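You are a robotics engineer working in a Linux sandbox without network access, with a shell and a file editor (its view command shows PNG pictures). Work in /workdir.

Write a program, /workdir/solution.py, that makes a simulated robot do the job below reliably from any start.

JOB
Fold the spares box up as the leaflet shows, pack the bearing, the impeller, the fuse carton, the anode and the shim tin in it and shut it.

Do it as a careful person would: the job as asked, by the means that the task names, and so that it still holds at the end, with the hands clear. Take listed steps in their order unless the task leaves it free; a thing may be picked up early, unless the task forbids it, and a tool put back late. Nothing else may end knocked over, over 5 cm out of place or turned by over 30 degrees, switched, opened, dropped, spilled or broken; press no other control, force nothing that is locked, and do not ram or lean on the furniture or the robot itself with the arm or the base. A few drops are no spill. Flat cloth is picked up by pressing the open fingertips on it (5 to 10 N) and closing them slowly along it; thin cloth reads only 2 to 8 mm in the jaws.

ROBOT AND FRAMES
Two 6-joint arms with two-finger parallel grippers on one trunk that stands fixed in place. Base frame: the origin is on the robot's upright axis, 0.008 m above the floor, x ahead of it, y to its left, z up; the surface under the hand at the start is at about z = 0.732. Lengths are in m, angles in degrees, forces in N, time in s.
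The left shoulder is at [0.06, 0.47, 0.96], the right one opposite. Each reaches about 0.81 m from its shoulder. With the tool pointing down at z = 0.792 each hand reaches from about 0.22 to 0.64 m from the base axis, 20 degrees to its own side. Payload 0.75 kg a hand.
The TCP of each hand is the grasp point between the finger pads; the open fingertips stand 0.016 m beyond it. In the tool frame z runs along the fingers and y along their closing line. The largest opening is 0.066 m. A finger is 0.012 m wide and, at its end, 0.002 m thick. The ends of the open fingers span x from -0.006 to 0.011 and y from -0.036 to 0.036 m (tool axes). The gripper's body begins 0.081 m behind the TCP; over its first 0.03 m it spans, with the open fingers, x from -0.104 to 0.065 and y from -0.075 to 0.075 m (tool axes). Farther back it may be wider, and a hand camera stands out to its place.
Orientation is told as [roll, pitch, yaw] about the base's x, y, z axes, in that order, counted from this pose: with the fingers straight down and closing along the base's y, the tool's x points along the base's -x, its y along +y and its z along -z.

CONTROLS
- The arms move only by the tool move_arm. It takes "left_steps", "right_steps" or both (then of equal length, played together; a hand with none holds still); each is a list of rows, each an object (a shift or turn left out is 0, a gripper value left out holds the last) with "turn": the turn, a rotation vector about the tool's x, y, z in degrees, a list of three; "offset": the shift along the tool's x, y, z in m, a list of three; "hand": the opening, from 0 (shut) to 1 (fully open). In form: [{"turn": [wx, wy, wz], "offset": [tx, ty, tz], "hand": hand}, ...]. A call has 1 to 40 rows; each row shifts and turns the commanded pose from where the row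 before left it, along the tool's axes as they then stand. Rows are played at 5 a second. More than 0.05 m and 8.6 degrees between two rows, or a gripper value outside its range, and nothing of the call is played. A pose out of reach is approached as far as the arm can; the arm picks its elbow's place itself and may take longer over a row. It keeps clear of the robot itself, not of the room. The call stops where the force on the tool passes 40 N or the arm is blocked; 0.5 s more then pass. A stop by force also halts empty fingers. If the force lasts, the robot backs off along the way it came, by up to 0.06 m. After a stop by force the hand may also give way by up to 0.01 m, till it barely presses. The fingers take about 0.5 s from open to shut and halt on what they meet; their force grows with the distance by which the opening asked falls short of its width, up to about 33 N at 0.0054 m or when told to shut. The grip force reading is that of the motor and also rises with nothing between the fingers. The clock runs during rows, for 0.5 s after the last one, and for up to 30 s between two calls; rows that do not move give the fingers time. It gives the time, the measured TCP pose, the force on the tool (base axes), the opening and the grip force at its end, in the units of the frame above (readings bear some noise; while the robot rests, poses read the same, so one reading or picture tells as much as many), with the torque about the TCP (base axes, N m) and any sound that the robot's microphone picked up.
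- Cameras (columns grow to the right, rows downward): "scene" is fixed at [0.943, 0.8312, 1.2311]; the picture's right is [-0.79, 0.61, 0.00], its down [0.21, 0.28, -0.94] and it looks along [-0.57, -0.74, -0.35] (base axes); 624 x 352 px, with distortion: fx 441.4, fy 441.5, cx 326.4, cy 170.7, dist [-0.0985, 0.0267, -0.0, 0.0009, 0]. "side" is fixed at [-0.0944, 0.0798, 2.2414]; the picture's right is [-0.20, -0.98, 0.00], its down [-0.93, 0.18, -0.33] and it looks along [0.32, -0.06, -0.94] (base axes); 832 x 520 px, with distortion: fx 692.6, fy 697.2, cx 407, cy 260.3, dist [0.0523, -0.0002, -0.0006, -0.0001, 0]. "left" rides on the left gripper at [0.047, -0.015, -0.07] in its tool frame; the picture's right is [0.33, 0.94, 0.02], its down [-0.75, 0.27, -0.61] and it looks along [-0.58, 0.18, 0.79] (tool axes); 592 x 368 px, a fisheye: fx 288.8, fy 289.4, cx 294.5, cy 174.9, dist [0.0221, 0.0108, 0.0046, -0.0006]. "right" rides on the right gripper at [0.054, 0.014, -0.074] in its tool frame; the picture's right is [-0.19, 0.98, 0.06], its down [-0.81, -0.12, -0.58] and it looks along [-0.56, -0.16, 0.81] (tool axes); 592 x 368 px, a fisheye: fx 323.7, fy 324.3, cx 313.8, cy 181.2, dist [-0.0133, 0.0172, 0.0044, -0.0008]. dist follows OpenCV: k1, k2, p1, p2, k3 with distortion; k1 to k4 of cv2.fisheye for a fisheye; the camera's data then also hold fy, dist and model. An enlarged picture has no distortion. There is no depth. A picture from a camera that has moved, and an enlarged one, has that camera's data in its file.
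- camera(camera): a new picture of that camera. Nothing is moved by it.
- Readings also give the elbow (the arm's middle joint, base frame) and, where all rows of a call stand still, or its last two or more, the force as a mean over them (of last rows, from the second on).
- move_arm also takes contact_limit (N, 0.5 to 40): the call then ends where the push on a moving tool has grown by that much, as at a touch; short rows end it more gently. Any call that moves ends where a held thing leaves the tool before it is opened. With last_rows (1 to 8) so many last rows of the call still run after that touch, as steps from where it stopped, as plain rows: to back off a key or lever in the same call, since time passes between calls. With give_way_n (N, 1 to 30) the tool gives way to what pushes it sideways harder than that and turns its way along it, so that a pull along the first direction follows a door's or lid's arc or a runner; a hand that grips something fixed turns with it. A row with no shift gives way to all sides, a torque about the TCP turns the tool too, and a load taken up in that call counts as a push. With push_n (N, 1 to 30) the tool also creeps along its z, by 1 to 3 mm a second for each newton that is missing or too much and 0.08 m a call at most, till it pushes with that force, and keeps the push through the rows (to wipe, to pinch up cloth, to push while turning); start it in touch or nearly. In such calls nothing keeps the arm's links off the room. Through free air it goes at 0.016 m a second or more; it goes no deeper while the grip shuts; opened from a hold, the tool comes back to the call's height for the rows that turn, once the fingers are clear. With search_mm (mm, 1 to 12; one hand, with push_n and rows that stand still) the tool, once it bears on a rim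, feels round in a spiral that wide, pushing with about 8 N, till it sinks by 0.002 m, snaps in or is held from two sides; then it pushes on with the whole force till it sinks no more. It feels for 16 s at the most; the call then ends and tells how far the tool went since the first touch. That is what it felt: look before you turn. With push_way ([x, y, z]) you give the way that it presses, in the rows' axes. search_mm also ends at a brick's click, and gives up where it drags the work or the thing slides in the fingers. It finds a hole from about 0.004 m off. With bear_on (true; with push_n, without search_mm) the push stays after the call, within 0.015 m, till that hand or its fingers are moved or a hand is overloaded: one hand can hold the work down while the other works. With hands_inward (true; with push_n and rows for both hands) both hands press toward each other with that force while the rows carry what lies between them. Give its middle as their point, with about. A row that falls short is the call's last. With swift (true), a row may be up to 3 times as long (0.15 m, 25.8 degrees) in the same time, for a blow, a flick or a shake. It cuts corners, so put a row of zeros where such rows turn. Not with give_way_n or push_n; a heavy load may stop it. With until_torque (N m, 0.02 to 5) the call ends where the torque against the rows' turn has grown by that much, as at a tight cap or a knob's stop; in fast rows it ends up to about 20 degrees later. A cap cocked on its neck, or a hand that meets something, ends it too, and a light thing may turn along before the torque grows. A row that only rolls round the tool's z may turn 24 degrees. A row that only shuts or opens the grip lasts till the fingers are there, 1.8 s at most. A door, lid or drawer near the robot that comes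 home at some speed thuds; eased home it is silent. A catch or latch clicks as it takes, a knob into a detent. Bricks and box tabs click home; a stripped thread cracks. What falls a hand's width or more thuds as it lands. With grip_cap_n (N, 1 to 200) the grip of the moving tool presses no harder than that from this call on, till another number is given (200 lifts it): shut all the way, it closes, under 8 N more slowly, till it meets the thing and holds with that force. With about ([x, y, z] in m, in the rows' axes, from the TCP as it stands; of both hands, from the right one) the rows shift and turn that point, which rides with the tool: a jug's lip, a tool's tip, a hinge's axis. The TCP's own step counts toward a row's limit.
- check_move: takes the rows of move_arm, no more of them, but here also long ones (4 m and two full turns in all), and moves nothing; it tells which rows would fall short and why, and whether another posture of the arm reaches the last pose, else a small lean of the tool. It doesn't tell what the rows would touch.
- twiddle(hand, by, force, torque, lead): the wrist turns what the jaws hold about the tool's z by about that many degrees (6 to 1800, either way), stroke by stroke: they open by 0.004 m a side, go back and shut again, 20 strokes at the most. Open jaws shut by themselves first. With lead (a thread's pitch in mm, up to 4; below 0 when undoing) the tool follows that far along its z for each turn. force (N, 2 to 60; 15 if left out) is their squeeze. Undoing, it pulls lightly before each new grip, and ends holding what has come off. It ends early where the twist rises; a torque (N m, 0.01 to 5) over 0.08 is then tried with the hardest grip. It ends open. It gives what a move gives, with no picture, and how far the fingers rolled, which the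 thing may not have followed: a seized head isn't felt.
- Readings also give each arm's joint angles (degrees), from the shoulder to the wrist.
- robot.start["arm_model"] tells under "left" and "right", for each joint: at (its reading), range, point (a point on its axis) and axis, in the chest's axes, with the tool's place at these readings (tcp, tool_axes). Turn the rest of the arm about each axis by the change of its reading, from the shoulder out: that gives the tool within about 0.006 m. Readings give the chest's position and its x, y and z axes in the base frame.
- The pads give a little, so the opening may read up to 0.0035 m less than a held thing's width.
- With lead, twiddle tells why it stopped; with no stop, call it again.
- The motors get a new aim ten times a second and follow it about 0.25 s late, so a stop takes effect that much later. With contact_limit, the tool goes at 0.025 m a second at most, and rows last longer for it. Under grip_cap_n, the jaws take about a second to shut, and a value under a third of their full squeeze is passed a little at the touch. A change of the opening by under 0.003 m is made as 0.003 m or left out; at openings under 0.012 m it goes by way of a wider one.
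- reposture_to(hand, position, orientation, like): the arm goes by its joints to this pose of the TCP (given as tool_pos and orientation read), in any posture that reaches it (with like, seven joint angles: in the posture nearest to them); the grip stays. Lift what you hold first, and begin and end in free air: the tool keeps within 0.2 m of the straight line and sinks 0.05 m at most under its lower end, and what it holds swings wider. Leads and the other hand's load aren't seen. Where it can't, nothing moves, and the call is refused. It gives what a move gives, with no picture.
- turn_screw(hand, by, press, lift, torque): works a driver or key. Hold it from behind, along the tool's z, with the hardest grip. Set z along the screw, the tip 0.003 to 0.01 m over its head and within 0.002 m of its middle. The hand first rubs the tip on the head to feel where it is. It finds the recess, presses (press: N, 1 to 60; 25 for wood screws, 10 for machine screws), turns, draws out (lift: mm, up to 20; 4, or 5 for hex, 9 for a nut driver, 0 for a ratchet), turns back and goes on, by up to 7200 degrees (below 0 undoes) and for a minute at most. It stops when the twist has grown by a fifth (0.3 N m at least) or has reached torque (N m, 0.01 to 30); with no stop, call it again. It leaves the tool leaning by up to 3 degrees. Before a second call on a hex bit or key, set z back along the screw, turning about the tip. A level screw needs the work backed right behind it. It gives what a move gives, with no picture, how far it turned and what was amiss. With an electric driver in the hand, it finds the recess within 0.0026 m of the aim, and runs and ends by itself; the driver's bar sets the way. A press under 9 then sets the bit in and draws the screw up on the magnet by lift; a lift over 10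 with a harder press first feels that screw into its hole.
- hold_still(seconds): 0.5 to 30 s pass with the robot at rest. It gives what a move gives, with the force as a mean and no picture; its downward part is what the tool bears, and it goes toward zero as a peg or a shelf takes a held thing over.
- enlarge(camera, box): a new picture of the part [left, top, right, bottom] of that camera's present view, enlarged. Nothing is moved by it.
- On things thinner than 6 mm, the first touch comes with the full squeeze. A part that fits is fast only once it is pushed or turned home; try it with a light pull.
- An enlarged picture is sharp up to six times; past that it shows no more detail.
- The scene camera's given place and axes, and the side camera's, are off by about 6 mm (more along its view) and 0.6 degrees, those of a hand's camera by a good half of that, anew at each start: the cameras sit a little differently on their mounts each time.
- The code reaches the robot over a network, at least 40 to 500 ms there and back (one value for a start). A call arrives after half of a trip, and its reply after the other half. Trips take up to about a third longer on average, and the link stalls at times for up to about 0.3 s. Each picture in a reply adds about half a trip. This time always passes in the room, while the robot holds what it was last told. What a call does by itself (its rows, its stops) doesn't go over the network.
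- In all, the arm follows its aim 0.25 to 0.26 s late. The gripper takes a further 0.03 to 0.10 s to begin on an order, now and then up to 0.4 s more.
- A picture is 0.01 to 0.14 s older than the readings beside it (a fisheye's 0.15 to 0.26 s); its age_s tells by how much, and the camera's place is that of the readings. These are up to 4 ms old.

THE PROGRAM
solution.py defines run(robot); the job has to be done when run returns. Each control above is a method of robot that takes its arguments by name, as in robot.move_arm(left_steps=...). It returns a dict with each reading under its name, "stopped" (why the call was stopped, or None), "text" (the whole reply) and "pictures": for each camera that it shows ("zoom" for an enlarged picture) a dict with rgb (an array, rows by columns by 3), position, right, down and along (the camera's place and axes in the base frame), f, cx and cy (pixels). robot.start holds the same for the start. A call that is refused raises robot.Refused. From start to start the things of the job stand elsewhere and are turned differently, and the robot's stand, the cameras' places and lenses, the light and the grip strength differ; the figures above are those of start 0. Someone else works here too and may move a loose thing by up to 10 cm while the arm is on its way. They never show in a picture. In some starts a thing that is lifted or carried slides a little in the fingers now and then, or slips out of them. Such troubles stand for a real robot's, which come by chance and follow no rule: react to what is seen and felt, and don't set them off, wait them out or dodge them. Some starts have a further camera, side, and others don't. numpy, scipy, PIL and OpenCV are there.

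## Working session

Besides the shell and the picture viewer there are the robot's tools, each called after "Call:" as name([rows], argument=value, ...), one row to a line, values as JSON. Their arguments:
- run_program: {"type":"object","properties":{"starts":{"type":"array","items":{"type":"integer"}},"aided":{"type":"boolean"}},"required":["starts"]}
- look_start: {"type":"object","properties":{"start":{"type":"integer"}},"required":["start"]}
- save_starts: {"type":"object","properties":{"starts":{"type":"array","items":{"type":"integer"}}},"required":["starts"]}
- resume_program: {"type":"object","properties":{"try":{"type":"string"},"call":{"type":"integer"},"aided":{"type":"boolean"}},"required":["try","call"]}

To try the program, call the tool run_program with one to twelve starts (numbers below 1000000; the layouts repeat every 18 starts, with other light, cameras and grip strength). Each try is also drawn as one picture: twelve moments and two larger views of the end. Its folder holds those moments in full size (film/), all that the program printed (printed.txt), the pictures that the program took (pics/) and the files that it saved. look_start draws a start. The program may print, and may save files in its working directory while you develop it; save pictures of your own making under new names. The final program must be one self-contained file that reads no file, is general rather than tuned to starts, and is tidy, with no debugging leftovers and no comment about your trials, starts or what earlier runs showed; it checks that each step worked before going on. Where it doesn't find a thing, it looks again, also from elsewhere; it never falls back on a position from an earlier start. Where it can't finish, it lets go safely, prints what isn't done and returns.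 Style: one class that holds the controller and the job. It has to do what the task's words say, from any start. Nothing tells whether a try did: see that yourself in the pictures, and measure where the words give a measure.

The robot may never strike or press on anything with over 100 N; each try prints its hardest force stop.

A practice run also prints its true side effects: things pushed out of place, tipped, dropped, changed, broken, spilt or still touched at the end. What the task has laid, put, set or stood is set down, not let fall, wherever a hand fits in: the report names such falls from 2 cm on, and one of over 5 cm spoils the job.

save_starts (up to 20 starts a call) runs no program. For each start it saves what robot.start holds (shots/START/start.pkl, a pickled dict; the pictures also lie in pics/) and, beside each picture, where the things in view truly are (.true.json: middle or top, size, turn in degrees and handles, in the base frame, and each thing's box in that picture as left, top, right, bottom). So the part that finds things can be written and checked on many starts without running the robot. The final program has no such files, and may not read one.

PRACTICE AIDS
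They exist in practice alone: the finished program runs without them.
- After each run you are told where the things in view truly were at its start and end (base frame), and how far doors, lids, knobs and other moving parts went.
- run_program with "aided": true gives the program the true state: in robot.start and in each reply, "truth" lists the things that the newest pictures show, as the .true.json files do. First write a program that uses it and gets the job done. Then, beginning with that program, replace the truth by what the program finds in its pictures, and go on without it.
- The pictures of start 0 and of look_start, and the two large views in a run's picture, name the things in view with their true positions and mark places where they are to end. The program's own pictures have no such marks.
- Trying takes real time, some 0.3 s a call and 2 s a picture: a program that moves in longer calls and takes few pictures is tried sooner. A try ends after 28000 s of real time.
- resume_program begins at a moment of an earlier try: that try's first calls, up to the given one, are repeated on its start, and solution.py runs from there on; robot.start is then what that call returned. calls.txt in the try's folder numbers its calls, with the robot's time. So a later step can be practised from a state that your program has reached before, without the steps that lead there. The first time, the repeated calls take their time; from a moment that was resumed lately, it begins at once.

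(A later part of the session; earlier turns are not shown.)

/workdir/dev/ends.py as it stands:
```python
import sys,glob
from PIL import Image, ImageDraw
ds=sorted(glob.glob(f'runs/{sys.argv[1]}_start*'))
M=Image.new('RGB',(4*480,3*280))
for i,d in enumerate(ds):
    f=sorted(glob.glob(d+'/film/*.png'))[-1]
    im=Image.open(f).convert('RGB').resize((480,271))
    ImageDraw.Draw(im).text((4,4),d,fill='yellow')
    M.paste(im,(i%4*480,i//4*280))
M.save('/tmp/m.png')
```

Call:
run_program(starts=[406,407,408,409,410,412,414,415,612344,250001,876543,31417])

```text
start 406: the program ran to its end; ended at 1805 s after 605 calls; force stops 0; side effects: none; picture: runs/139_start406/film.png
truly, at the start (base frame, m): spares box middle [0.302, -0.155, 0.751], turned 4.0 degrees; bearing middle [0.495, -0.4, 0.76], turned 20.0 degrees; spares box inside top [0.302, -0.153, 0.753], turned 4.0 degrees; impeller middle [0.422, 0.303, 0.76], turned -161.0 degrees; fuse carton middle [0.36, -0.386, 0.76], turned -127.0 degrees; anode middle [0.257, -0.447, 0.759], turned -30.0 degrees; shim tin middle [0.408, 0.204, 0.76], turned 11.0 degrees; spares box right back ear middle [0.414, -0.04, 0.751], turned to 0.0 degrees (shut 90.0, open 0.0); spares box back wall middle [0.294, -0.049, 0.751], turned to -0.0 degrees (shut 90.0, open 0.0); spares box right lid wing middle [0.396, 0.064, 0.751], turned to 0.0 degrees (shut 90.0, open 0.0); spares box lid middle [0.286, 0.052, 0.751], turned to 0.0 degrees (shut 90.0, open 0.0); spares box right side middle [0.423, -0.145, 0.751], turned to 0.0 degrees (shut 90.0, open 0.0); spares box lid flap middle [0.279, 0.148, 0.751], turned to 0.0 degrees (shut 90.0, open 0.0); spares box left back ear middle [0.173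, -0.058, 0.751], turned to 0.0 degrees (shut 90.0, open 0.0); leaflet middle [0.6, -0.09, 0.883], turned -86.0 degrees; spares box left lid wing middle [0.175, 0.047, 0.751], turned to 0.0 degrees (shut 90.0, open 0.0)
truly, at the end (base frame, m): spares box middle [0.351, -0.119, 0.751], turned -1.0 degrees; bearing middle [0.298, -0.153, 0.763], turned 95.0 degrees; spares box inside top [0.351, -0.117, 0.753], turned -1.0 degrees; impeller middle [0.307, -0.084, 0.763], turned 104.0 degrees; fuse carton middle [0.394, -0.15, 0.763], turned -150.0 degrees; anode middle [0.349, -0.125, 0.762], turned 30.0 degrees; shim tin middle [0.399, -0.09, 0.763], turned 109.0 degrees; spares box wall top middle [0.349, -0.198, 0.8], turned to 89.0 degrees (shut 90.0, open 0.0); spares box front wall middle [0.349, -0.201, 0.776], turned to 89.4 degrees (shut 90.0, open 0.0); spares box left front ear middle [0.282, -0.196, 0.776], turned to 89.6 degrees (shut 90.0, open 0.0); spares box inner wall middle [0.349, -0.194, 0.776], turned to 90.2 degrees (shut 90.0, open 0.0); spares box lid flap middle [0.349, -0.189, 0.779], turned to 86.7 degrees (shut 90.0, open 0.0); spares box right front ear middle [0.417, -0.199, 0.776], turned to 89.6 degrees (shut 90.0, open 0.0); spares box lid middle [0.351, -0.112, 0.8], turned to 93.0 degrees (shut 90.0, open 0.0); spares box left lid wing middle [0.26, -0.113, 0.781], turned to 92.9 degrees (shut 90.0, open 0.0); spares box left side middle [0.254, -0.117, 0.776], turned to 89.3 degrees (shut 90.0, open 0.0)
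truly, parts that move: spares box right back ear turns from 90 (shut) to 0 (open) degrees: 0 at the start, -16.9 to 172 on the way, 89.4 at the end; spares box back wall turns from 90 (shut) to 0 (open) degrees: -0 at the start, -0.6 to 90.9 on the way, 87.5 at the end; spares box right lid wing turns from 90 (shut) to 0 (open) degrees: 0 at the start, 0 to 172 on the way, 93 at the end; spares box lid turns from 90 (shut) to 0 (open) degrees: 0 at the start, -2 to 93 on the way, 93 at the end; spares box right side turns from 90 (shut) to 0 (open) degrees: 0 at the start, 0 to 142.4 on the way, 89.3 at the end; spares box lid flap turns from 90 (shut) to 0 (open) degrees: 0 at the start, -41.7 to 106.7 on the way, 86.7 at the end; spares box left back ear turns from 90 (shut) to 0 (open) degrees: 0 at the start, -8.8 to 172 on the way, 89.4 at the end; spares box left lid wing turns from 90 (shut) to 0 (open) degrees: 0 at the start, -0.2 to 172 on the way, 92.9 at the end
The box is packed and shut.

start 407: the program ran to its end; ended at 2067 s after 689 calls; force stops 0; side effects: none; picture: runs/139_start407/film.png
truly, at the start (base frame, m): spares box middle [0.341, -0.138, 0.741], turned 10.0 degrees; bearing middle [0.654, -0.41, 0.75], turned 45.0 degrees; spares box inside top [0.341, -0.137, 0.743], turned 10.0 degrees; impeller middle [0.564, 0.27, 0.75], turned 116.0 degrees; fuse carton middle [0.423, -0.412, 0.75], turned 103.0 degrees; anode middle [0.417, 0.25, 0.749], turned -15.0 degrees; shim tin middle [0.582, -0.545, 0.75], turned 35.0 degrees; spares box back wall middle [0.322, -0.034, 0.741], turned to -0.0 degrees (shut 90.0, open 0.0); spares box lid middle [0.304, 0.066, 0.741], turned to 0.0 degrees (shut 90.0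, open 0.0); spares box left lid wing middle [0.195, 0.049, 0.741], turned to 0.0 degrees (shut 90.0, open 0.0); spares box left back ear middle [0.203, -0.056, 0.741], turned to 0.0 degrees (shut 90.0, open 0.0); spares box right lid wing middle [0.413, 0.089, 0.741], turned to 0.0 degrees (shut 90.0, open 0.0); spares box lid flap middle [0.287, 0.161, 0.741], turned to 0.0 degrees (shut 90.0, open 0.0); spares box right back ear middle [0.442, -0.013, 0.741], turned to 0.0 degrees (shut 90.0, open 0.0); spares box left side middle [0.222, -0.16, 0.741], turned to 0.0 degrees (shut 90.0, open 0.0); spares box right side middle [0.461, -0.117, 0.741], turned to 0.0 degrees (shut 90.0, open 0.0)
truly, at the end (base frame, m): spares box middle [0.375, -0.105, 0.741], turned 3.0 degrees; bearing middle [0.327, -0.137, 0.753], turned -133.0 degrees; spares box inside top [0.375, -0.103, 0.743], turned 3.0 degrees; impeller middle [0.326, -0.072, 0.753], turned 46.0 degrees; fuse carton middle [0.418, -0.129, 0.753], turned 33.0 degrees; anode middle [0.419, -0.068, 0.752], turned -72.0 degrees; shim tin middle [0.377, -0.098, 0.753], turned 162.0 degrees; spares box wall top middle [0.379, -0.183, 0.791], turned to 86.8 degrees (shut 90.0, open 0.0); spares box left front ear middle [0.311, -0.186, 0.766], turned to 89.6 degrees (shut 90.0, open 0.0); spares box front wall middle [0.379, -0.187, 0.766], turned to 89.4 degrees (shut 90.0, open 0.0); spares box inner wall middle [0.378, -0.179, 0.767], turned to 92.3 degrees (shut 90.0, open 0.0); spares box lid flap middle [0.378, -0.175, 0.769], turned to 86.7 degrees (shut 90.0, open 0.0); spares box right front ear middle [0.446, -0.18, 0.766], turned to 89.6 degrees (shut 90.0, open 0.0); spares box left lid wing middle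 [0.284, -0.105, 0.771], turned to 94.1 degrees (shut 90.0, open 0.0); spares box left side middle [0.278, -0.11, 0.766], turned to 89.3 degrees (shut 90.0, open 0.0); spares box lid middle [0.374, -0.098, 0.79], turned to 93.0 degrees (shut 90.0, open 0.0)
truly, parts that move: spares box back wall turns from 90 (shut) to 0 (open) degrees: -0 at the start, -0.1 to 90.8 on the way, 87.5 at the end; spares box lid turns from 90 (shut) to 0 (open) degrees: 0 at the start, -2.1 to 93 on the way, 93 at the end; spares box left lid wing turns from 90 (shut) to 0 (open) degrees: 0 at the start, 0 to 172 on the way, 94.1 at the end; spares box left back ear turns from 90 (shut) to 0 (open) degrees: 0 at the start, -28.7 to 172 on the way, 89.5 at the end; spares box right lid wing turns from 90 (shut) to 0 (open) degrees: 0 at the start, 0 to 172 on the way, 93.9 at the end; spares box lid flap turns from 90 (shut) to 0 (open) degrees: 0 at the start, -42.1 to 112.1 on the way, 86.7 at the end; spares box right back ear turns from 90 (shut) to 0 (open) degrees: 0 at the start, -11.1 to 172 on the way, 89.4 at the end; spares box left side turns from 90 (shut) to 0 (open) degrees: 0 at the start, 0 to 147.2 on the way, 89.3 at the end
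A try to raise the front wall failed: the front wall has not stayed up
The box is packed and shut.

start 408: the program ran to its end; ended at 2019 s after 622 calls; force stops 1, the hardest at 40 N; side effects: none; picture: runs/139_start408/film.png
truly, at the start (base frame, m): spares box middle [0.375, -0.067, 0.736], turned 35.0 degrees; bearing middle [0.269, 0.279, 0.744], turned 174.0 degrees; spares box inside top [0.374, -0.065, 0.737], turned 35.0 degrees; impeller middle [0.692, -0.23, 0.745], turned -138.0 degrees; fuse carton middle [0.577, -0.217, 0.744], turned 177.0 degrees; anode middle [0.439, 0.371, 0.744], turned -158.0 degrees; shim tin middle [0.531, -0.34, 0.744], turned -15.0 degrees; spares box right back ear middle [0.413, 0.089, 0.736], turned to 0.0 degrees (shut 90.0, open 0.0); spares box back wall middle [0.314, 0.02, 0.736], turned to -0.0 degrees (shut 90.0, open 0.0); spares box right lid wing middle [0.344, 0.169, 0.736], turned to 0.0 degrees (shut 90.0, open 0.0); spares box lid middle [0.255, 0.103, 0.736], turned to 0.0 degrees (shut 90.0, open 0.0); spares box right side middle [0.474, 0.003, 0.736], turned to 0.0 degrees (shut 90.0, open 0.0); spares box lid flap middle [0.2, 0.182, 0.736], turned to 0.0 degrees (shut 90.0, open 0.0); spares box left back ear middle [0.215, -0.05, 0.736], turned to 0.0 degrees (shut 90.0, open 0.0); spares box left front ear middle [0.338, -0.224, 0.736], turned to -0.0 degrees (shut 90.0, open 0.0); spares box left lid wing middle [0.163, 0.042, 0.736], turned to 0.0 degrees (shut 90.0, open 0.0)
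truly, at the end (base frame, m): spares box middle [0.405, -0.086, 0.736], turned 5.0 degrees; bearing middle [0.357, -0.058, 0.747], turned -87.0 degrees; spares box inside top [0.405, -0.084, 0.737], turned 5.0 degrees; impeller middle [0.358, -0.122, 0.748], turned 95.0 degrees; fuse carton middle [0.454, -0.108, 0.747], turned 34.0 degrees; anode middle [0.454, -0.048, 0.747], turned 109.0 degrees; shim tin middle [0.406, -0.083, 0.747], turned 176.0 degrees; spares box left front ear middle [0.345, -0.169, 0.76], turned to 89.6 degrees (shut 90.0, open 0.0); spares box wall top middle [0.412, -0.164, 0.785], turned to 90.3 degrees (shut 90.0, open 0.0); spares box front wall middle [0.412, -0.167, 0.76], turned to 89.4 degrees (shut 90.0, open 0.0); spares box inner wall middle [0.412, -0.16, 0.76], turned to 88.9 degrees (shut 90.0, open 0.0); spares box lid flap middle [0.411, -0.156, 0.763], turned to 86.5 degrees (shut 90.0, open 0.0); spares box right front ear middle [0.479, -0.158, 0.76], turned to 89.6 degrees (shut 90.0, open 0.0); spares box left side middle [0.309, -0.094, 0.76], turned to 89.3 degrees (shut 90.0, open 0.0); spares box left lid wing middle [0.315, -0.089, 0.765], turned to 93.2 degrees (shut 90.0, open 0.0); spares box lid middle [0.405, -0.078, 0.784], turned to 93.1 degrees (shut 90.0, open 0.0)
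truly, parts that move: spares box right back ear turns from 90 (shut) to 0 (open) degrees: 0 at the start, -10.5 to 172 on the way, 89.4 at the end; spares box back wall turns from 90 (shut) to 0 (open) degrees: -0 at the start, -0 to 90.9 on the way, 87.5 at the end; spares box right lid wing turns from 90 (shut) to 0 (open) degrees: 0 at the start, 0 to 172 on the way, 93.9 at the end; spares box lid turns from 90 (shut) to 0 (open) degrees: 0 at the start, -3 to 93.1 on the way, 93.1 at the end; spares box right side turns from 90 (shut) to 0 (open) degrees: 0 at the start, 0 to 139.7 on the way, 89.8 at the end; spares box lid flap turns from 90 (shut) to 0 (open) degrees: 0 at the start, -29 to 112.5 on the way, 86.5 at the end; spares box left back ear turns from 90 (shut) to 0 (open) degrees: 0 at the start, -26.8 to 172 on the way, 89.4 at the end; spares box left front ear turns from 90 (shut) to 0 (open) degrees: -0 at the start, -26.8 to 172 on the way, 89.6 at the end
A try to raise the back wall failed: stopped in row 2 (left hand): the force on the tool passed its limit at 40 N (the readings are from after the stop); the commanded pose is now the measured one
The box is packed and shut.

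start 409: the program ran to its end; ended at 1916 s after 628 calls; force stops 1, the hardest at 40 N; side effects: none; picture: runs/139_start409/film.png
truly, at the start (base frame, m): spares box middle [0.388, -0.189, 0.742], turned -4.0 degrees; bearing middle [0.538, -0.44, 0.751], turned -27.0 degrees; spares box inside top [0.388, -0.188, 0.743], turned -4.0 degrees; impeller middle [0.658, 0.22, 0.751], turned -86.0 degrees; fuse carton middle [0.41, -0.539, 0.75], turned -35.0 degrees; anode middle [0.701, -0.474, 0.75], turned -44.0 degrees; shim tin middle [0.553, 0.212, 0.751], turned 143.0 degrees; spares box lid middle [0.401, 0.017, 0.742], turned to 0.0 degrees (shut 90.0, open 0.0); spares box left lid wing middle [0.291, 0.028, 0.742], turned to 0.0 degrees (shut 90.0, open 0.0); spares box back wall middle [0.394, -0.083, 0.742], turned to -0.0 degrees (shut 90.0, open 0.0); spares box left back ear middle [0.274, -0.076, 0.742], turned to 0.0 degrees (shut 90.0, open 0.0); spares box lid flap middle [0.407, 0.114, 0.742], turned to 0.0 degrees (shut 90.0, open 0.0); spares box wall top middle [0.379, -0.323, 0.742], turned to -0.0 degrees (shut 90.0, open 0.0); spares box inner wall middle [0.377, -0.351, 0.742], turned to -0.0 degrees (shut 90.0, open 0.0); spares box front wall middle [0.381, -0.295, 0.742], turned to -0.0 degrees (shut 90.0, open 0.0); spares box right lid wing middle [0.512, 0.013, 0.742], turned to 0.0 degrees (shut 90.0, open 0.0)
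truly, at the end (base frame, m): spares box middle [0.38, -0.108, 0.742], turned 6.0 degrees; bearing middle [0.331, -0.148, 0.754], turned 49.0 degrees; spares box inside top [0.379, -0.106, 0.743], turned 6.0 degrees; impeller middle [0.333, -0.076, 0.754], turned -133.0 degrees; fuse carton middle [0.432, -0.135, 0.753], turned -71.0 degrees; anode middle [0.381, -0.104, 0.753], turned 65.0 degrees; shim tin middle [0.429, -0.071, 0.754], turned 173.0 degrees; spares box wall top middle [0.387, -0.186, 0.791], turned to 86.0 degrees (shut 90.0, open 0.0); spares box left front ear middle [0.32, -0.192, 0.767], turned to 89.6 degrees (shut 90.0, open 0.0); spares box front wall middle [0.388, -0.189, 0.767], turned to 89.4 degrees (shut 90.0, open 0.0); spares box inner wall middle [0.387, -0.182, 0.767], turned to 93.1 degrees (shut 90.0, open 0.0); spares box lid flap middle [0.386, -0.178, 0.768], turned to 86.3 degrees (shut 90.0, open 0.0); spares box right front ear middle [0.454, -0.179, 0.767], turned to 89.6 degrees (shut 90.0, open 0.0); spares box left side middle [0.283, -0.117, 0.767], turned to 89.4 degrees (shut 90.0, open 0.0); spares box left lid wing middle [0.289, -0.112, 0.771], turned to 93.2 degrees (shut 90.0, open 0.0); spares box lid middle [0.379, -0.101, 0.79], turned to 93.4 degrees (shut 90.0, open 0.0)
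truly, parts that move: spares box lid turns from 90 (shut) to 0 (open) degrees: 0 at the start, -1.6 to 93.4 on the way, 93.4 at the end; spares box left lid wing turns from 90 (shut) to 0 (open) degrees: 0 at the start, 0 to 172 on the way, 93.2 at the end; spares box back wall turns from 90 (shut) to 0 (open) degrees: -0 at the start, -1 to 91 on the way, 87.6 at the end; spares box left back ear turns from 90 (shut) to 0 (open) degrees: 0 at the start, -16.5 to 172 on the way, 89.5 at the end; spares box lid flap turns from 90 (shut) to 0 (open) degrees: 0 at the start, -39.9 to 112.9 on the way, 86.3 at the end; spares box wall top turns from 90 (shut) to 0 (open) degrees: -0 at the start, -0 to 97.4 on the way, 86 at the end; spares box inner wall turns from 90 (shut) to 0 (open) degrees: -0 at the start, -1.4 to 111.4 on the way, 93.1 at the end; spares box front wall turns from 90 (shut) to 0 (open) degrees: -0 at the start, -1.5 to 91.5 on the way, 89.4 at the end
A try to fold in the near front ear failed: stopped in row 1 (left hand): the force on the tool passed its limit at 40 N (the readings are from after the stop); the commanded pose is now the measured one
The box is packed and shut.

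start 410: the program ran to its end; ended at 1772 s after 622 calls; force stops 0; side effects: none; picture: runs/139_start410/film.png
truly, at the start (base frame, m): spares box middle [0.351, -0.215, 0.749], turned 31.0 degrees; bearing middle [0.356, 0.142, 0.758], turned 124.0 degrees; spares box inside top [0.35, -0.213, 0.751], turned 31.0 degrees; impeller middle [0.533, -0.561, 0.758], turned 11.0 degrees; fuse carton middle [0.428, -0.506, 0.758], turned -129.0 degrees; anode middle [0.505, -0.468, 0.757], turned -39.0 degrees; shim tin middle [0.299, 0.193, 0.758], turned -72.0 degrees; spares box lid middle [0.245, -0.037, 0.749], turned to -0.0 degrees (shut 90.0, open 0.0); spares box right lid wing middle [0.339, 0.023, 0.749], turned to 0.0 degrees (shut 90.0, open 0.0); spares box back wall middle [0.297, -0.123, 0.749], turned to -0.0 degrees (shut 90.0, open 0.0); spares box right back ear middle [0.401, -0.062, 0.749], turned to 0.0 degrees (shut 90.0, open 0.0); spares box lid flap middle [0.196, 0.046, 0.749], turned to 0.0 degrees (shut 90.0, open 0.0); spares box left lid wing middle [0.148, -0.091, 0.749], turned to 0.0 degrees (shut 90.0, open 0.0); spares box left back ear middle [0.193, -0.186, 0.749], turned to 0.0 degrees (shut 90.0, open 0.0); spares box right side middle [0.455, -0.153, 0.749], turned to 0.0 degrees (shut 90.0, open 0.0); spares box left front ear middle [0.302, -0.369, 0.749], turned to -0.0 degrees (shut 90.0, open 0.0)
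truly, at the end (base frame, m): spares box middle [0.377, -0.11, 0.749], turned 4.0 degrees; bearing middle [0.326, -0.08, 0.761], turned 82.0 degrees; spares box inside top [0.377, -0.108, 0.751], turned 4.0 degrees; impeller middle [0.329, -0.146, 0.761], turned 19.0 degrees; fuse carton middle [0.422, -0.136, 0.761], turned -146.0 degrees; anode middle [0.375, -0.113, 0.76], turned -147.0 degrees; shim tin middle [0.426, -0.076, 0.761], turned 40.0 degrees; spares box wall top middle [0.382, -0.188, 0.798], turned to 89.0 degrees (shut 90.0, open 0.0); spares box left front ear middle [0.315, -0.193, 0.774], turned to 89.6 degrees (shut 90.0, open 0.0); spares box front wall middle [0.383, -0.192, 0.774], turned to 89.4 degrees (shut 90.0, open 0.0); spares box lid flap middle [0.382, -0.18, 0.778], turned to 87.1 degrees (shut 90.0, open 0.0); spares box inner wall middle [0.382, -0.185, 0.774], turned to 90.2 degrees (shut 90.0, open 0.0); spares box right front ear middle [0.449, -0.184, 0.774], turned to 89.6 degrees (shut 90.0, open 0.0); spares box left lid wing middle [0.285, -0.112, 0.779], turned to 91.6 degrees (shut 90.0, open 0.0); spares box left side middle [0.28, -0.117, 0.774], turned to 89.2 degrees (shut 90.0, open 0.0); spares box lid middle [0.376, -0.103, 0.798], turned to 92.6 degrees (shut 90.0, open 0.0)
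truly, parts that move: spares box lid turns from 90 (shut) to 0 (open) degrees: -0 at the start, -1.7 to 92.6 on the way, 92.6 at the end; spares box right lid wing turns from 90 (shut) to 0 (open) degrees: 0 at the start, -0.1 to 172 on the way, 92.4 at the end; spares box back wall turns from 90 (shut) to 0 (open) degrees: -0 at the start, -0.2 to 90.9 on the way, 87.4 at the end; spares box right back ear turns from 90 (shut) to 0 (open) degrees: 0 at the start, -6.8 to 172 on the way, 89.4 at the end; spares box lid flap turns from 90 (shut) to 0 (open) degrees: 0 at the start, -39.6 to 113.6 on the way, 87.1 at the end; spares box left lid wing turns from 90 (shut) to 0 (open) degrees: 0 at the start, 0 to 172 on the way, 91.6 at the end; spares box left back ear turns from 90 (shut) to 0 (open) degrees: 0 at the start, -63.5 to 172 on the way, 89.4 at the end; spares box right side turns from 90 (shut) to 0 (open) degrees: 0 at the start, 0 to 137.9 on the way, 89.9 at the end
A try to lift the far side failed: the right hand does not reach
The box is packed and shut.

start 412: the program ran to its end; ended at 2008 s after 713 calls; force stops 0; side effects: none; picture: runs/139_start412/film.png
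truly, at the start (base frame, m): spares box middle [0.354, -0.115, 0.746], turned 5.0 degrees; bearing middle [0.54, 0.195, 0.755], turned -22.0 degrees; spares box inside top [0.354, -0.114, 0.747], turned 5.0 degrees; impeller middle [0.467, 0.23, 0.755], turned -46.0 degrees; fuse carton middle [0.499, -0.383, 0.754], turned 74.0 degrees; anode middle [0.281, -0.393, 0.754], turned 18.0 degrees; shim tin middle [0.639, -0.432, 0.754], turned 173.0 degrees; spares box lid middle [0.336, 0.091, 0.746], turned to 0.0 degrees (shut 90.0, open 0.0); spares box back wall middle [0.345, -0.01, 0.746], turned to -0.0 degrees (shut 90.0, open 0.0); spares box right lid wing middle [0.446, 0.104, 0.746], turned to 0.0 degrees (shut 90.0, open 0.0); spares box right back ear middle [0.465, 0.001, 0.746], turned to 0.0 degrees (shut 90.0, open 0.0); spares box left lid wing middle [0.225, 0.084, 0.746], turned to 0.0 degrees (shut 90.0, open 0.0); spares box lid flap middle [0.327, 0.187, 0.746], turned to 0.0 degrees (shut 90.0, open 0.0); spares box left back ear middle [0.224, -0.021, 0.746], turned to 0.0 degrees (shut 90.0, open 0.0); spares box inner wall middle [0.369, -0.276, 0.746], turned to -0.0 degrees (shut 90.0, open 0.0); spares box right side middle [0.475, -0.105, 0.746], turned to 0.0 degrees (shut 90.0, open 0.0)
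truly, at the end (base frame, m): spares box middle [0.343, -0.125, 0.746], turned 1.0 degrees; bearing middle [0.296, -0.095, 0.758], turned -43.0 degrees; spares box inside top [0.343, -0.124, 0.747], turned 1.0 degrees; impeller middle [0.39, -0.101, 0.758], turned 13.0 degrees; fuse carton middle [0.3, -0.158, 0.757], turned -73.0 degrees; anode middle [0.343, -0.125, 0.757], turned 91.0 degrees; shim tin middle [0.39, -0.156, 0.757], turned 141.0 degrees; spares box wall top middle [0.345, -0.204, 0.795], turned to 89.0 degrees (shut 90.0, open 0.0); spares box left front ear middle [0.277, -0.205, 0.771], turned to 89.6 degrees (shut 90.0, open 0.0); spares box front wall middle [0.345, -0.207, 0.771], turned to 89.4 degrees (shut 90.0, open 0.0); spares box inner wall middle [0.345, -0.2, 0.771], turned to 90.1 degrees (shut 90.0, open 0.0); spares box lid flap middle [0.345, -0.195, 0.772], turned to 86.3 degrees (shut 90.0, open 0.0); spares box right front ear middle [0.412, -0.202, 0.771], turned to 89.6 degrees (shut 90.0, open 0.0); spares box lid middle [0.343, -0.118, 0.794], turned to 93.4 degrees (shut 90.0, open 0.0); spares box left lid wing middle [0.252, -0.123, 0.775], turned to 93.8 degrees (shut 90.0, open 0.0); spares box left side middle [0.246, -0.128, 0.771], turned to 89.4 degrees (shut 90.0, open 0.0)
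truly, parts that move: spares box lid turns from 90 (shut) to 0 (open) degrees: 0 at the start, -2.3 to 93.4 on the way, 93.4 at the end; spares box back wall turns from 90 (shut) to 0 (open) degrees: -0 at the start, -0.1 to 90.9 on the way, 87.5 at the end; spares box right lid wing turns from 90 (shut) to 0 (open) degrees: 0 at the start, 0 to 172 on the way, 96.1 at the end; spares box right back ear turns from 90 (shut) to 0 (open) degrees: 0 at the start, -10.2 to 172 on the way, 89.4 at the end; spares box left lid wing turns from 90 (shut) to 0 (open) degrees: 0 at the start, -0.4 to 172 on the way, 93.8 at the end; spares box lid flap turns from 90 (shut) to 0 (open) degrees: 0 at the start, -41.5 to 112.6 on the way, 86.3 at the end; spares box left back ear turns from 90 (shut) to 0 (open) degrees: 0 at the start, -2.5 to 172 on the way, 89.5 at the end; spares box inner wall turns from 90 (shut) to 0 (open) degrees: -0 at the start, -1.4 to 111.7 on the way, 90.1 at the end
The box is packed and shut.

start 414: the program ran to its end; ended at 1669 s after 614 calls; force stops 0; side effects: none; picture: runs/139_start414/film.png
truly, at the start (base frame, m): spares box middle [0.324, -0.24, 0.734], turned 0.0 degrees; bearing middle [0.648, 0.09, 0.743], turned 98.0 degrees; spares box inside top [0.324, -0.239, 0.736], turned 0.0 degrees; impeller middle [0.565, -0.542, 0.743], turned -150.0 degrees; fuse carton middle [0.34, -0.56, 0.743], turned -85.0 degrees; anode middle [0.478, -0.434, 0.742], turned 122.0 degrees; shim tin middle [0.453, 0.301, 0.743], turned -106.0 degrees; spares box lid middle [0.322, -0.033, 0.734], turned to 0.0 degrees (shut 90.0, open 0.0); spares box left lid wing middle [0.212, -0.031, 0.734], turned to 0.0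 degrees (shut 90.0, open 0.0); spares box back wall middle [0.323, -0.134, 0.734], turned to -0.0 degrees (shut 90.0, open 0.0); spares box left back ear middle [0.202, -0.136, 0.734], turned to 0.0 degrees (shut 90.0, open 0.0); spares box lid flap middle [0.322, 0.063, 0.734], turned to 0.0 degrees (shut 90.0, open 0.0); spares box right lid wing middle [0.433, -0.029, 0.734], turned to 0.0 degrees (shut 90.0, open 0.0); spares box right back ear middle [0.444, -0.134, 0.734], turned to 0.0 degrees (shut 90.0, open 0.0); spares box inner wall middle [0.325, -0.402, 0.734], turned to -0.0 degrees (shut 90.0, open 0.0); spares box wall top middle [0.325, -0.375, 0.734], turned to -0.0 degrees (shut 90.0, open 0.0)
truly, at the end (base frame, m): spares box middle [0.394, -0.062, 0.734], turned 2.0 degrees; bearing middle [0.394, -0.063, 0.746], turned 122.0 degrees; spares box inside top [0.394, -0.06, 0.736], turned 2.0 degrees; impeller middle [0.345, -0.097, 0.746], turned -162.0 degrees; fuse carton middle [0.343, -0.028, 0.746], turned 152.0 degrees; anode middle [0.444, -0.093, 0.745], turned 93.0 degrees; shim tin middle [0.443, -0.029, 0.746], turned 68.0 degrees; spares box wall top middle [0.397, -0.141, 0.783], turned to 88.8 degrees (shut 90.0, open 0.0); spares box left front ear middle [0.33, -0.143, 0.759], turned to 89.6 degrees (shut 90.0, open 0.0); spares box front wall middle [0.397, -0.144, 0.759], turned to 89.4 degrees (shut 90.0, open 0.0); spares box inner wall middle [0.397, -0.137, 0.759], turned to 90.4 degrees (shut 90.0, open 0.0); spares box lid flap middle [0.397, -0.132, 0.763], turned to 87.1 degrees (shut 90.0, open 0.0); spares box right front ear middle [0.465, -0.138, 0.759], turned to 89.6 degrees (shut 90.0, open 0.0); leaflet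 middle [0.602, -0.191, 0.865], turned -96.0 degrees; spares box left lid wing middle [0.303, -0.062, 0.764], turned to 93.3 degrees (shut 90.0, open 0.0); spares box left side middle [0.297, -0.066, 0.759], turned to 89.2 degrees (shut 90.0, open 0.0)
truly, parts that move: spares box lid turns from 90 (shut) to 0 (open) degrees: 0 at the start, -2.3 to 92.5 on the way, 92.5 at the end; spares box left lid wing turns from 90 (shut) to 0 (open) degrees: 0 at the start, 0 to 172 on the way, 93.3 at the end; spares box back wall turns from 90 (shut) to 0 (open) degrees: -0 at the start, -0.1 to 90.8 on the way, 87.4 at the end; spares box left back ear turns from 90 (shut) to 0 (open) degrees: 0 at the start, -26.6 to 172 on the way, 89.4 at the end; spares box lid flap turns from 90 (shut) to 0 (open) degrees: 0 at the start, -28.6 to 106.6 on the way, 87.1 at the end; spares box right lid wing turns from 90 (shut) to 0 (open) degrees: 0 at the start, -0.1 to 172 on the way, 91.6 at the end; spares box right back ear turns from 90 (shut) to 0 (open) degrees: 0 at the start, -6 to 172 on the way, 89.4 at the end; spares box inner wall turns from 90 (shut) to 0 (open) degrees: -0 at the start, -0 to 110.8 on the way, 90.4 at the end
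The box is packed and shut.

start 415: the program ran to its end; ended at 1680 s after 589 calls; force stops 0; side effects: none; picture: runs/139_start415/film.png
truly, at the start (base frame, m): spares box middle [0.423, -0.094, 0.74], turned 26.0 degrees; bearing middle [0.55, -0.305, 0.749], turned -23.0 degrees; spares box inside top [0.422, -0.092, 0.741], turned 26.0 degrees; impeller middle [0.7, -0.313, 0.749], turned 121.0 degrees; fuse carton middle [0.514, 0.239, 0.748], turned -125.0 degrees; anode middle [0.668, 0.258, 0.748], turned 123.0 degrees; shim tin middle [0.586, -0.397, 0.748], turned -52.0 degrees; spares box right lid wing middle [0.431, 0.144, 0.74], turned to 0.0 degrees (shut 90.0, open 0.0); spares box lid middle [0.333, 0.093, 0.74], turned to -0.0 degrees (shut 90.0, open 0.0); spares box right back ear middle [0.486, 0.054, 0.74], turned to 0.0 degrees (shut 90.0, open 0.0); spares box lid flap middle [0.291, 0.18, 0.74], turned to 0.0 degrees (shut 90.0, open 0.0); spares box back wall middle [0.377, 0.002, 0.74], turned to -0.0 degrees (shut 90.0, open 0.0); spares box inner wall middle [0.493, -0.239, 0.74], turned to -0.0 degrees (shut 90.0, open 0.0); spares box wall top middle [0.481, -0.215, 0.74], turned to -0.0 degrees (shut 90.0, open 0.0); spares box left front ear middle [0.361, -0.243, 0.74], turned to -0.0 degrees (shut 90.0, open 0.0); spares box front wall middle [0.469, -0.19, 0.74], turned to -0.0 degrees (shut 90.0, open 0.0)
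truly, at the end (base frame, m): spares box middle [0.388, -0.037, 0.74], turned 9.0 degrees; bearing middle [0.346, -0.077, 0.752], turned 66.0 degrees; spares box inside top [0.388, -0.036, 0.741], turned 9.0 degrees; impeller middle [0.337, -0.014, 0.752], turned -127.0 degrees; fuse carton middle [0.429, 0.006, 0.751], turned -65.0 degrees; anode middle [0.39, -0.037, 0.751], turned 100.0 degrees; shim tin middle [0.445, -0.065, 0.751], turned -34.0 degrees; spares box left front ear middle [0.334, -0.126, 0.765], turned to 89.6 degrees (shut 90.0, open 0.0); spares box wall top middle [0.401, -0.115, 0.789], turned to 88.8 degrees (shut 90.0, open 0.0); spares box front wall middle [0.401, -0.118, 0.765], turned to 89.4 degrees (shut 90.0, open 0.0); spares box inner wall middle [0.4, -0.111, 0.765], turned to 90.3 degrees (shut 90.0, open 0.0); spares box lid flap middle [0.399, -0.107, 0.767], turned to 86.5 degrees (shut 90.0, open 0.0); spares box right front ear middle [0.467, -0.104, 0.765], turned to 89.6 degrees (shut 90.0, open 0.0); spares box left side middle [0.292, -0.053, 0.765], turned to 89.3 degrees (shut 90.0, open 0.0); spares box left lid wing middle [0.297, -0.048, 0.769], turned to 92.4 degrees (shut 90.0, open 0.0); spares box lid middle [0.387, -0.03, 0.788], turned to 93.1 degrees (shut 90.0, open 0.0)
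truly, parts that move: spares box right lid wing turns from 90 (shut) to 0 (open) degrees: 0 at the start, 0 to 172 on the way, 91.7 at the end; spares box lid turns from 90 (shut) to 0 (open) degrees: -0 at the start, -2.2 to 93.1 on the way, 93.1 at the end; spares box right back ear turns from 90 (shut) to 0 (open) degrees: 0 at the start, -11.6 to 172 on the way, 89.4 at the end; spares box lid flap turns from 90 (shut) to 0 (open) degrees: 0 at the start, -19.2 to 105.4 on the way, 86.5 at the end; spares box back wall turns from 90 (shut) to 0 (open) degrees: -0 at the start, -0.2 to 90.9 on the way, 87.5 at the end; spares box inner wall turns from 90 (shut) to 0 (open) degrees: -0 at the start, -0.5 to 111.5 on the way, 90.3 at the end; spares box wall top turns from 90 (shut) to 0 (open) degrees: -0 at the start, -0 to 97.4 on the way, 88.8 at the end; spares box left front ear turns from 90 (shut) to 0 (open) degrees: -0 at the start, -28.5 to 172 on the way, 89.6 at the end
The box is packed and shut.

start 612344: the program ran to its end; ended at 1802 s after 595 calls; force stops 0; side effects: none; picture: runs/139_start612344/film.png
truly, at the start (base frame, m): spares box middle [0.394, -0.063, 0.737], turned 30.0 degrees; bearing middle [0.489, 0.363, 0.745], turned 147.0 degrees; spares box inside top [0.393, -0.061, 0.738], turned 30.0 degrees; impeller middle [0.22, 0.459, 0.746], turned 40.0 degrees; fuse carton middle [0.537, -0.313, 0.745], turned -31.0 degrees; anode middle [0.707, -0.218, 0.745], turned -60.0 degrees; shim tin middle [0.672, -0.361, 0.745], turned 136.0 degrees; spares box lid middle [0.291, 0.117, 0.737], turned to 0.0 degrees (shut 90.0, open 0.0); spares box right lid wing middle [0.386, 0.175, 0.737], turned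 to 0.0 degrees (shut 90.0, open 0.0); spares box back wall middle [0.341, 0.03, 0.737], turned to -0.0 degrees (shut 90.0, open 0.0); spares box right back ear middle [0.447, 0.089, 0.737], turned to 0.0 degrees (shut 90.0, open 0.0); spares box lid flap middle [0.244, 0.201, 0.737], turned to 0.0 degrees (shut 90.0, open 0.0); spares box left lid wing middle [0.193, 0.065, 0.737], turned to 0.0 degrees (shut 90.0, open 0.0); spares box left back ear middle [0.236, -0.031, 0.737], turned to 0.0 degrees (shut 90.0, open 0.0); spares box right side middle [0.499, -0.003, 0.737], turned to 0.0 degrees (shut 90.0, open 0.0); spares box left side middle [0.289, -0.123, 0.737], turned to 0.0 degrees (shut 90.0, open 0.0)
truly, at the end (base frame, m): spares box middle [0.414, -0.075, 0.737], turned 6.0 degrees; bearing middle [0.365, -0.048, 0.748], turned -140.0 degrees; spares box inside top [0.414, -0.073, 0.738], turned 6.0 degrees; impeller middle [0.417, -0.081, 0.749], turned 141.0 degrees; fuse carton middle [0.363, -0.106, 0.748], turned -99.0 degrees; anode middle [0.465, -0.099, 0.748], turned -129.0 degrees; shim tin middle [0.457, -0.036, 0.748], turned -118.0 degrees; spares box left front ear middle [0.354, -0.16, 0.762], turned to 89.6 degrees (shut 90.0, open 0.0); spares box wall top middle [0.421, -0.153, 0.786], turned to 89.6 degrees (shut 90.0, open 0.0); spares box front wall middle [0.422, -0.156, 0.761], turned to 89.4 degrees (shut 90.0, open 0.0); spares box inner wall middle [0.421, -0.149, 0.762], turned to 89.6 degrees (shut 90.0, open 0.0); spares box lid flap middle [0.421, -0.145, 0.765], turned to 86.9 degrees (shut 90.0, open 0.0); spares box right front ear middle [0.489, -0.146, 0.762], turned to 89.6 degrees (shut 90.0, open 0.0); spares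 box left side middle [0.317, -0.084, 0.761], turned to 89.2 degrees (shut 90.0, open 0.0); spares box left lid wing middle [0.323, -0.08, 0.766], turned to 94.4 degrees (shut 90.0, open 0.0); spares box lid middle [0.413, -0.068, 0.785], turned to 92.7 degrees (shut 90.0, open 0.0)
truly, parts that move: spares box lid turns from 90 (shut) to 0 (open) degrees: 0 at the start, -1.7 to 92.7 on the way, 92.7 at the end; spares box right lid wing turns from 90 (shut) to 0 (open) degrees: 0 at the start, 0 to 172 on the way, 92.3 at the end; spares box back wall turns from 90 (shut) to 0 (open) degrees: -0 at the start, -0.3 to 90.9 on the way, 87.5 at the end; spares box right back ear turns from 90 (shut) to 0 (open) degrees: 0 at the start, -14.2 to 172 on the way, 89.5 at the end; spares box lid flap turns from 90 (shut) to 0 (open) degrees: 0 at the start, -41.8 to 109.4 on the way, 86.9 at the end; spares box left lid wing turns from 90 (shut) to 0 (open) degrees: 0 at the start, 0 to 172 on the way, 94.4 at the end; spares box left back ear turns from 90 (shut) to 0 (open) degrees: 0 at the start, -31.4 to 172 on the way, 89.5 at the end; spares box right side turns from 90 (shut) to 0 (open) degrees: 0 at the start, 0 to 141.4 on the way, 89.2 at the end
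The box is packed and shut.

start 250001: the program ran to its end; ended at 1829 s after 641 calls; force stops 0; side effects: none; picture: runs/139_start250001/film.png
truly, at the start (base frame, m): spares box middle [0.376, -0.005, 0.75], turned 34.0 degrees; bearing middle [0.573, -0.204, 0.759], turned -115.0 degrees; spares box inside top [0.375, -0.004, 0.752], turned 34.0 degrees; impeller middle [0.519, -0.247, 0.759], turned 106.0 degrees; fuse carton middle [0.298, 0.371, 0.759], turned 139.0 degrees; anode middle [0.687, -0.178, 0.758], turned 86.0 degrees; shim tin middle [0.43, 0.346, 0.759], turned 0.0 degrees; spares box back wall middle [0.316, 0.083, 0.75], turned to -0.0 degrees (shut 90.0, open 0.0); spares box right back ear middle [0.416, 0.15, 0.75], turned to 0.0 degrees (shut 90.0, open 0.0); spares box lid middle [0.259, 0.166, 0.75], turned to 0.0 degrees (shut 90.0, open 0.0); spares box right lid wing middle [0.349, 0.231, 0.75], turned to 0.0 degrees (shut 90.0, open 0.0); spares box right side middle [0.476, 0.063, 0.75], turned to 0.0 degrees (shut 90.0, open 0.0); spares box left back ear middle [0.216, 0.014, 0.75], turned to 0.0 degrees (shut 90.0, open 0.0); leaflet middle [0.607, 0.132, 0.881], turned -58.0 degrees; spares box left lid wing middle [0.166, 0.106, 0.75], turned to 0.0 degrees (shut 90.0, open 0.0); spares box lid flap middle [0.205, 0.246, 0.75], turned to 0.0 degrees (shut 90.0, open 0.0)
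truly, at the end (base frame, m): spares box middle [0.391, -0.03, 0.75], turned 0.0 degrees; bearing middle [0.341, -0.059, 0.762], turned 63.0 degrees; spares box inside top [0.391, -0.028, 0.752], turned 0.0 degrees; impeller middle [0.391, -0.031, 0.762], turned 91.0 degrees; fuse carton middle [0.346, 0.001, 0.762], turned -45.0 degrees; anode middle [0.447, -0.059, 0.761], turned 53.0 degrees; shim tin middle [0.441, 0.0, 0.762], turned 36.0 degrees; spares box wall top middle [0.391, -0.109, 0.799], turned to 89.6 degrees (shut 90.0, open 0.0); spares box left front ear middle [0.324, -0.108, 0.775], turned to 89.6 degrees (shut 90.0, open 0.0); spares box front wall middle [0.391, -0.112, 0.775], turned to 89.4 degrees (shut 90.0, open 0.0); spares box inner wall middle [0.391, -0.105, 0.775], turned to 89.6 degrees (shut 90.0, open 0.0); spares box lid flap middle [0.391, -0.1, 0.78], turned to 87.3 degrees (shut 90.0, open 0.0); spares box right front ear middle [0.458, -0.109, 0.775], turned to 89.6 degrees (shut 90.0, open 0.0); spares box left back ear middle [0.322, 0.048, 0.775], turned to 89.4 degrees (shut 90.0, open 0.0); spares box back wall middle [0.391, 0.053, 0.775], turned to 87.4 degrees (shut 90.0, open 0.0); leaflet middle [0.613, 0.136, 0.881], turned -59.0 degrees
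truly, parts that move: spares box back wall turns from 90 (shut) to 0 (open) degrees: -0 at the start, -0.2 to 90.9 on the way, 87.4 at the end; spares box right back ear turns from 90 (shut) to 0 (open) degrees: 0 at the start, -15 to 172 on the way, 89.4 at the end; spares box lid turns from 90 (shut) to 0 (open) degrees: 0 at the start, -1.8 to 92.3 on the way, 92.3 at the end; spares box right lid wing turns from 90 (shut) to 0 (open) degrees: 0 at the start, 0 to 172 on the way, 94.7 at the end; spares box right side turns from 90 (shut) to 0 (open) degrees: 0 at the start, 0 to 141.8 on the way, 90.2 at the end; spares box left back ear turns from 90 (shut) to 0 (open) degrees: 0 at the start, -20.5 to 172 on the way, 89.4 at the end; spares box left lid wing turns from 90 (shut) to 0 (open) degrees: 0 at the start, 0 to 172 on the way, 92.1 at the end; spares box lid flap turns from 90 (shut) to 0 (open) degrees: 0 at the start, -41.4 to 110.1 on the way, 87.3 at the end
The box is packed and shut.

start 876543: the program ran to its end; ended at 1699 s after 613 calls; force stops 1, the hardest at 40 N; side effects: none; picture: runs/139_start876543/film.png
truly, at the start (base frame, m): spares box middle [0.429, -0.098, 0.74], turned 5.0 degrees; bearing middle [0.593, 0.248, 0.749], turned -52.0 degrees; spares box inside top [0.429, -0.096, 0.742], turned 5.0 degrees; impeller middle [0.462, -0.418, 0.749], turned -2.0 degrees; fuse carton middle [0.596, -0.444, 0.749], turned 59.0 degrees; anode middle [0.416, 0.316, 0.748], turned -91.0 degrees; shim tin middle [0.77, -0.365, 0.749], turned 4.0 degrees; spares box left front ear middle [0.318, -0.216, 0.74], turned to -0.0 degrees (shut 90.0, open 0.0); spares box front wall middle [0.439, -0.204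, 0.74], turned to -0.0 degrees (shut 90.0, open 0.0); spares box wall top middle [0.441, -0.232, 0.74], turned to -0.0 degrees (shut 90.0, open 0.0); spares box inner wall middle [0.443, -0.259, 0.74], turned to -0.0 degrees (shut 90.0, open 0.0); spares box left side middle [0.308, -0.109, 0.74], turned to 0.0 degrees (shut 90.0, open 0.0); spares box left back ear middle [0.299, -0.003, 0.74], turned to 0.0 degrees (shut 90.0, open 0.0); spares box left lid wing middle [0.3, 0.102, 0.74], turned to 0.0 degrees (shut 90.0, open 0.0); spares box lid middle [0.411, 0.109, 0.74], turned to 0.0 degrees (shut 90.0, open 0.0); spares box back wall middle [0.42, 0.008, 0.74], turned to -0.0 degrees (shut 90.0, open 0.0)
truly, at the end (base frame, m): spares box middle [0.389, -0.089, 0.74], turned -6.0 degrees; bearing middle [0.343, -0.045, 0.752], turned -73.0 degrees; spares box inside top [0.389, -0.088, 0.742], turned -6.0 degrees; impeller middle [0.34, -0.115, 0.752], turned 9.0 degrees; fuse carton middle [0.43, -0.12, 0.752], turned 24.0 degrees; anode middle [0.396, -0.075, 0.751], turned -21.0 degrees; shim tin middle [0.451, -0.048, 0.752], turned -18.0 degrees; spares box wall top middle [0.38, -0.168, 0.79], turned to 89.9 degrees (shut 90.0, open 0.0); spares box left front ear middle [0.313, -0.16, 0.765], turned to 89.6 degrees (shut 90.0, open 0.0); spares box front wall middle [0.38, -0.171, 0.765], turned to 89.4 degrees (shut 90.0, open 0.0); spares box lid flap middle [0.381, -0.159, 0.77], turned to 87.4 degrees (shut 90.0, open 0.0); spares box inner wall middle [0.381, -0.164, 0.765], turned to 89.2 degrees (shut 90.0, open 0.0); spares box right front ear middle [0.448, -0.175, 0.765], turned to 89.6 degrees (shut 90.0, open 0.0); spares box lid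 middle [0.39, -0.082, 0.79], turned to 92.2 degrees (shut 90.0, open 0.0); spares box left lid wing middle [0.299, -0.076, 0.771], turned to 94.1 degrees (shut 90.0, open 0.0); spares box left side middle [0.293, -0.079, 0.765], turned to 89.2 degrees (shut 90.0, open 0.0)
truly, parts that move: spares box left front ear turns from 90 (shut) to 0 (open) degrees: -0 at the start, -28.9 to 172 on the way, 89.6 at the end; spares box front wall turns from 90 (shut) to 0 (open) degrees: -0 at the start, -0.1 to 91.4 on the way, 89.4 at the end; spares box wall top turns from 90 (shut) to 0 (open) degrees: -0 at the start, -0 to 97.4 on the way, 89.9 at the end; spares box inner wall turns from 90 (shut) to 0 (open) degrees: -0 at the start, -0.1 to 110.9 on the way, 89.2 at the end; spares box left side turns from 90 (shut) to 0 (open) degrees: 0 at the start, 0 to 147.3 on the way, 89.2 at the end; spares box left back ear turns from 90 (shut) to 0 (open) degrees: 0 at the start, -28.9 to 172 on the way, 89.4 at the end; spares box left lid wing turns from 90 (shut) to 0 (open) degrees: 0 at the start, 0 to 172 on the way, 94.1 at the end; spares box lid turns from 90 (shut) to 0 (open) degrees: 0 at the start, -3.1 to 92.2 on the way, 92.2 at the end
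A try to lift the far side failed: stopped in row 1 (right hand): the force on the tool passed its limit at 40 N (the readings are from after the stop); the commanded pose is now the measured one
The box is packed and shut.

start 31417: the program ran to its end; ended at 1741 s after 611 calls; force stops 0; side effects: none; picture: runs/139_start31417/film.png
truly, at the start (base frame, m): spares box middle [0.342, -0.163, 0.751], turned 1.0 degrees; bearing middle [0.292, 0.259, 0.76], turned -64.0 degrees; spares box inside top [0.342, -0.161, 0.752], turned 1.0 degrees; impeller middle [0.545, 0.281, 0.76], turned -51.0 degrees; fuse carton middle [0.301, -0.493, 0.759], turned -4.0 degrees; anode middle [0.406, -0.549, 0.759], turned -177.0 degrees; shim tin middle [0.391, -0.405, 0.759], turned 110.0 degrees; spares box back wall middle [0.339, -0.057, 0.751], turned to -0.0 degrees (shut 90.0, open 0.0); spares box lid middle [0.337, 0.044, 0.751], turned to 0.0 degrees (shut 90.0, open 0.0); spares box right lid wing middle [0.448, 0.05, 0.751], turned to 0.0 degrees (shut 90.0, open 0.0); spares box right back ear middle [0.46, -0.054, 0.751], turned to 0.0 degrees (shut 90.0, open 0.0); spares box left lid wing middle [0.226, 0.045, 0.751], turned to 0.0 degrees (shut 90.0, open 0.0); spares box left back ear middle [0.218, -0.06, 0.751], turned to 0.0 degrees (shut 90.0, open 0.0); spares box inner wall middle [0.346, -0.324, 0.751], turned to -0.0 degrees (shut 90.0, open 0.0); spares box lid flap middle [0.334, 0.141, 0.751], turned to 0.0 degrees (shut 90.0, open 0.0); spares box wall top middle [0.346, -0.297, 0.751], turned to -0.0 degrees (shut 90.0, open 0.0)
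truly, at the end (base frame, m): spares box middle [0.354, -0.097, 0.751], turned -3.0 degrees; bearing middle [0.305, -0.062, 0.763], turned 23.0 degrees; spares box inside top [0.354, -0.095, 0.752], turned -3.0 degrees; impeller middle [0.352, -0.095, 0.763], turned 1.0 degrees; fuse carton middle [0.307, -0.126, 0.762], turned 147.0 degrees; anode middle [0.402, -0.13, 0.762], turned 87.0 degrees; shim tin middle [0.405, -0.065, 0.762], turned 41.0 degrees; spares box wall top middle [0.35, -0.175, 0.8], turned to 83.8 degrees (shut 90.0, open 0.0); spares box front wall middle [0.35, -0.179, 0.776], turned to 89.4 degrees (shut 90.0, open 0.0); spares box left front ear middle [0.283, -0.172, 0.776], turned to 89.6 degrees (shut 90.0, open 0.0); spares box inner wall middle [0.35, -0.172, 0.777], turned to 95.3 degrees (shut 90.0, open 0.0); spares box lid flap middle [0.351, -0.167, 0.778], turned to 86.5 degrees (shut 90.0, open 0.0); spares box right front ear middle [0.418, -0.179, 0.776], turned to 89.6 degrees (shut 90.0, open 0.0); spares box lid middle [0.354, -0.09, 0.799], turned to 93.2 degrees (shut 90.0, open 0.0); spares box left lid wing middle [0.263, -0.089, 0.78], turned to 93.3 degrees (shut 90.0, open 0.0); spares box left side middle [0.257, -0.092, 0.776], turned to 89.3 degrees (shut 90.0, open 0.0)
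truly, parts that move: spares box back wall turns from 90 (shut) to 0 (open) degrees: -0 at the start, -0.4 to 90.8 on the way, 87.5 at the end; spares box lid turns from 90 (shut) to 0 (open) degrees: 0 at the start, -2.6 to 93.2 on the way, 93.2 at the end; spares box right lid wing turns from 90 (shut) to 0 (open) degrees: 0 at the start, 0 to 172 on the way, 92.1 at the end; spares box right back ear turns from 90 (shut) to 0 (open) degrees: 0 at the start, -1.4 to 172 on the way, 89.6 at the end; spares box left lid wing turns from 90 (shut) to 0 (open) degrees: 0 at the start, 0 to 172 on the way, 93.3 at the end; spares box left back ear turns from 90 (shut) to 0 (open) degrees: 0 at the start, -17.1 to 172 on the way, 89.6 at the end; spares box inner wall turns from 90 (shut) to 0 (open) degrees: -0 at the start, -0.4 to 117.3 on the way, 95.3 at the end; spares box lid flap turns from 90 (shut) to 0 (open) degrees: 0 at the start, -29.7 to 113.6 on the way, 86.5 at the end
The box is packed and shut.
```

```bash
cd /workdir && cmp solution.py solution_138.py && echo same && python3 dev/ends.py 139
grep -n -i "left the tool" runs/138_start402/calls.txt | cut -c1-300; grep -h "failed" runs/13[89]_start*/printed.txt | cut -c1-110
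```

```text
same
A try to roll the front wall over and lock its tabs failed: the inner wall has not come along
A try to lift the near side failed: stopped in row 1 (right hand): the force on the tool passed its limit at 4
A try to pack the shim tin failed: stopped in row 4 (left hand): the held thing left the tool; the commanded p
A try to raise the front wall failed: the front wall has not stayed up
A try to raise the back wall failed: stopped in row 2 (left hand): the force on the tool passed its limit at 4
A try to fold in the near front ear failed: stopped in row 1 (left hand): the force on the tool passed its lim
A try to lift the far side failed: the right hand does not reach
A try to lift the far side failed: stopped in row 1 (right hand): the force on the tool passed its limit at 40
```

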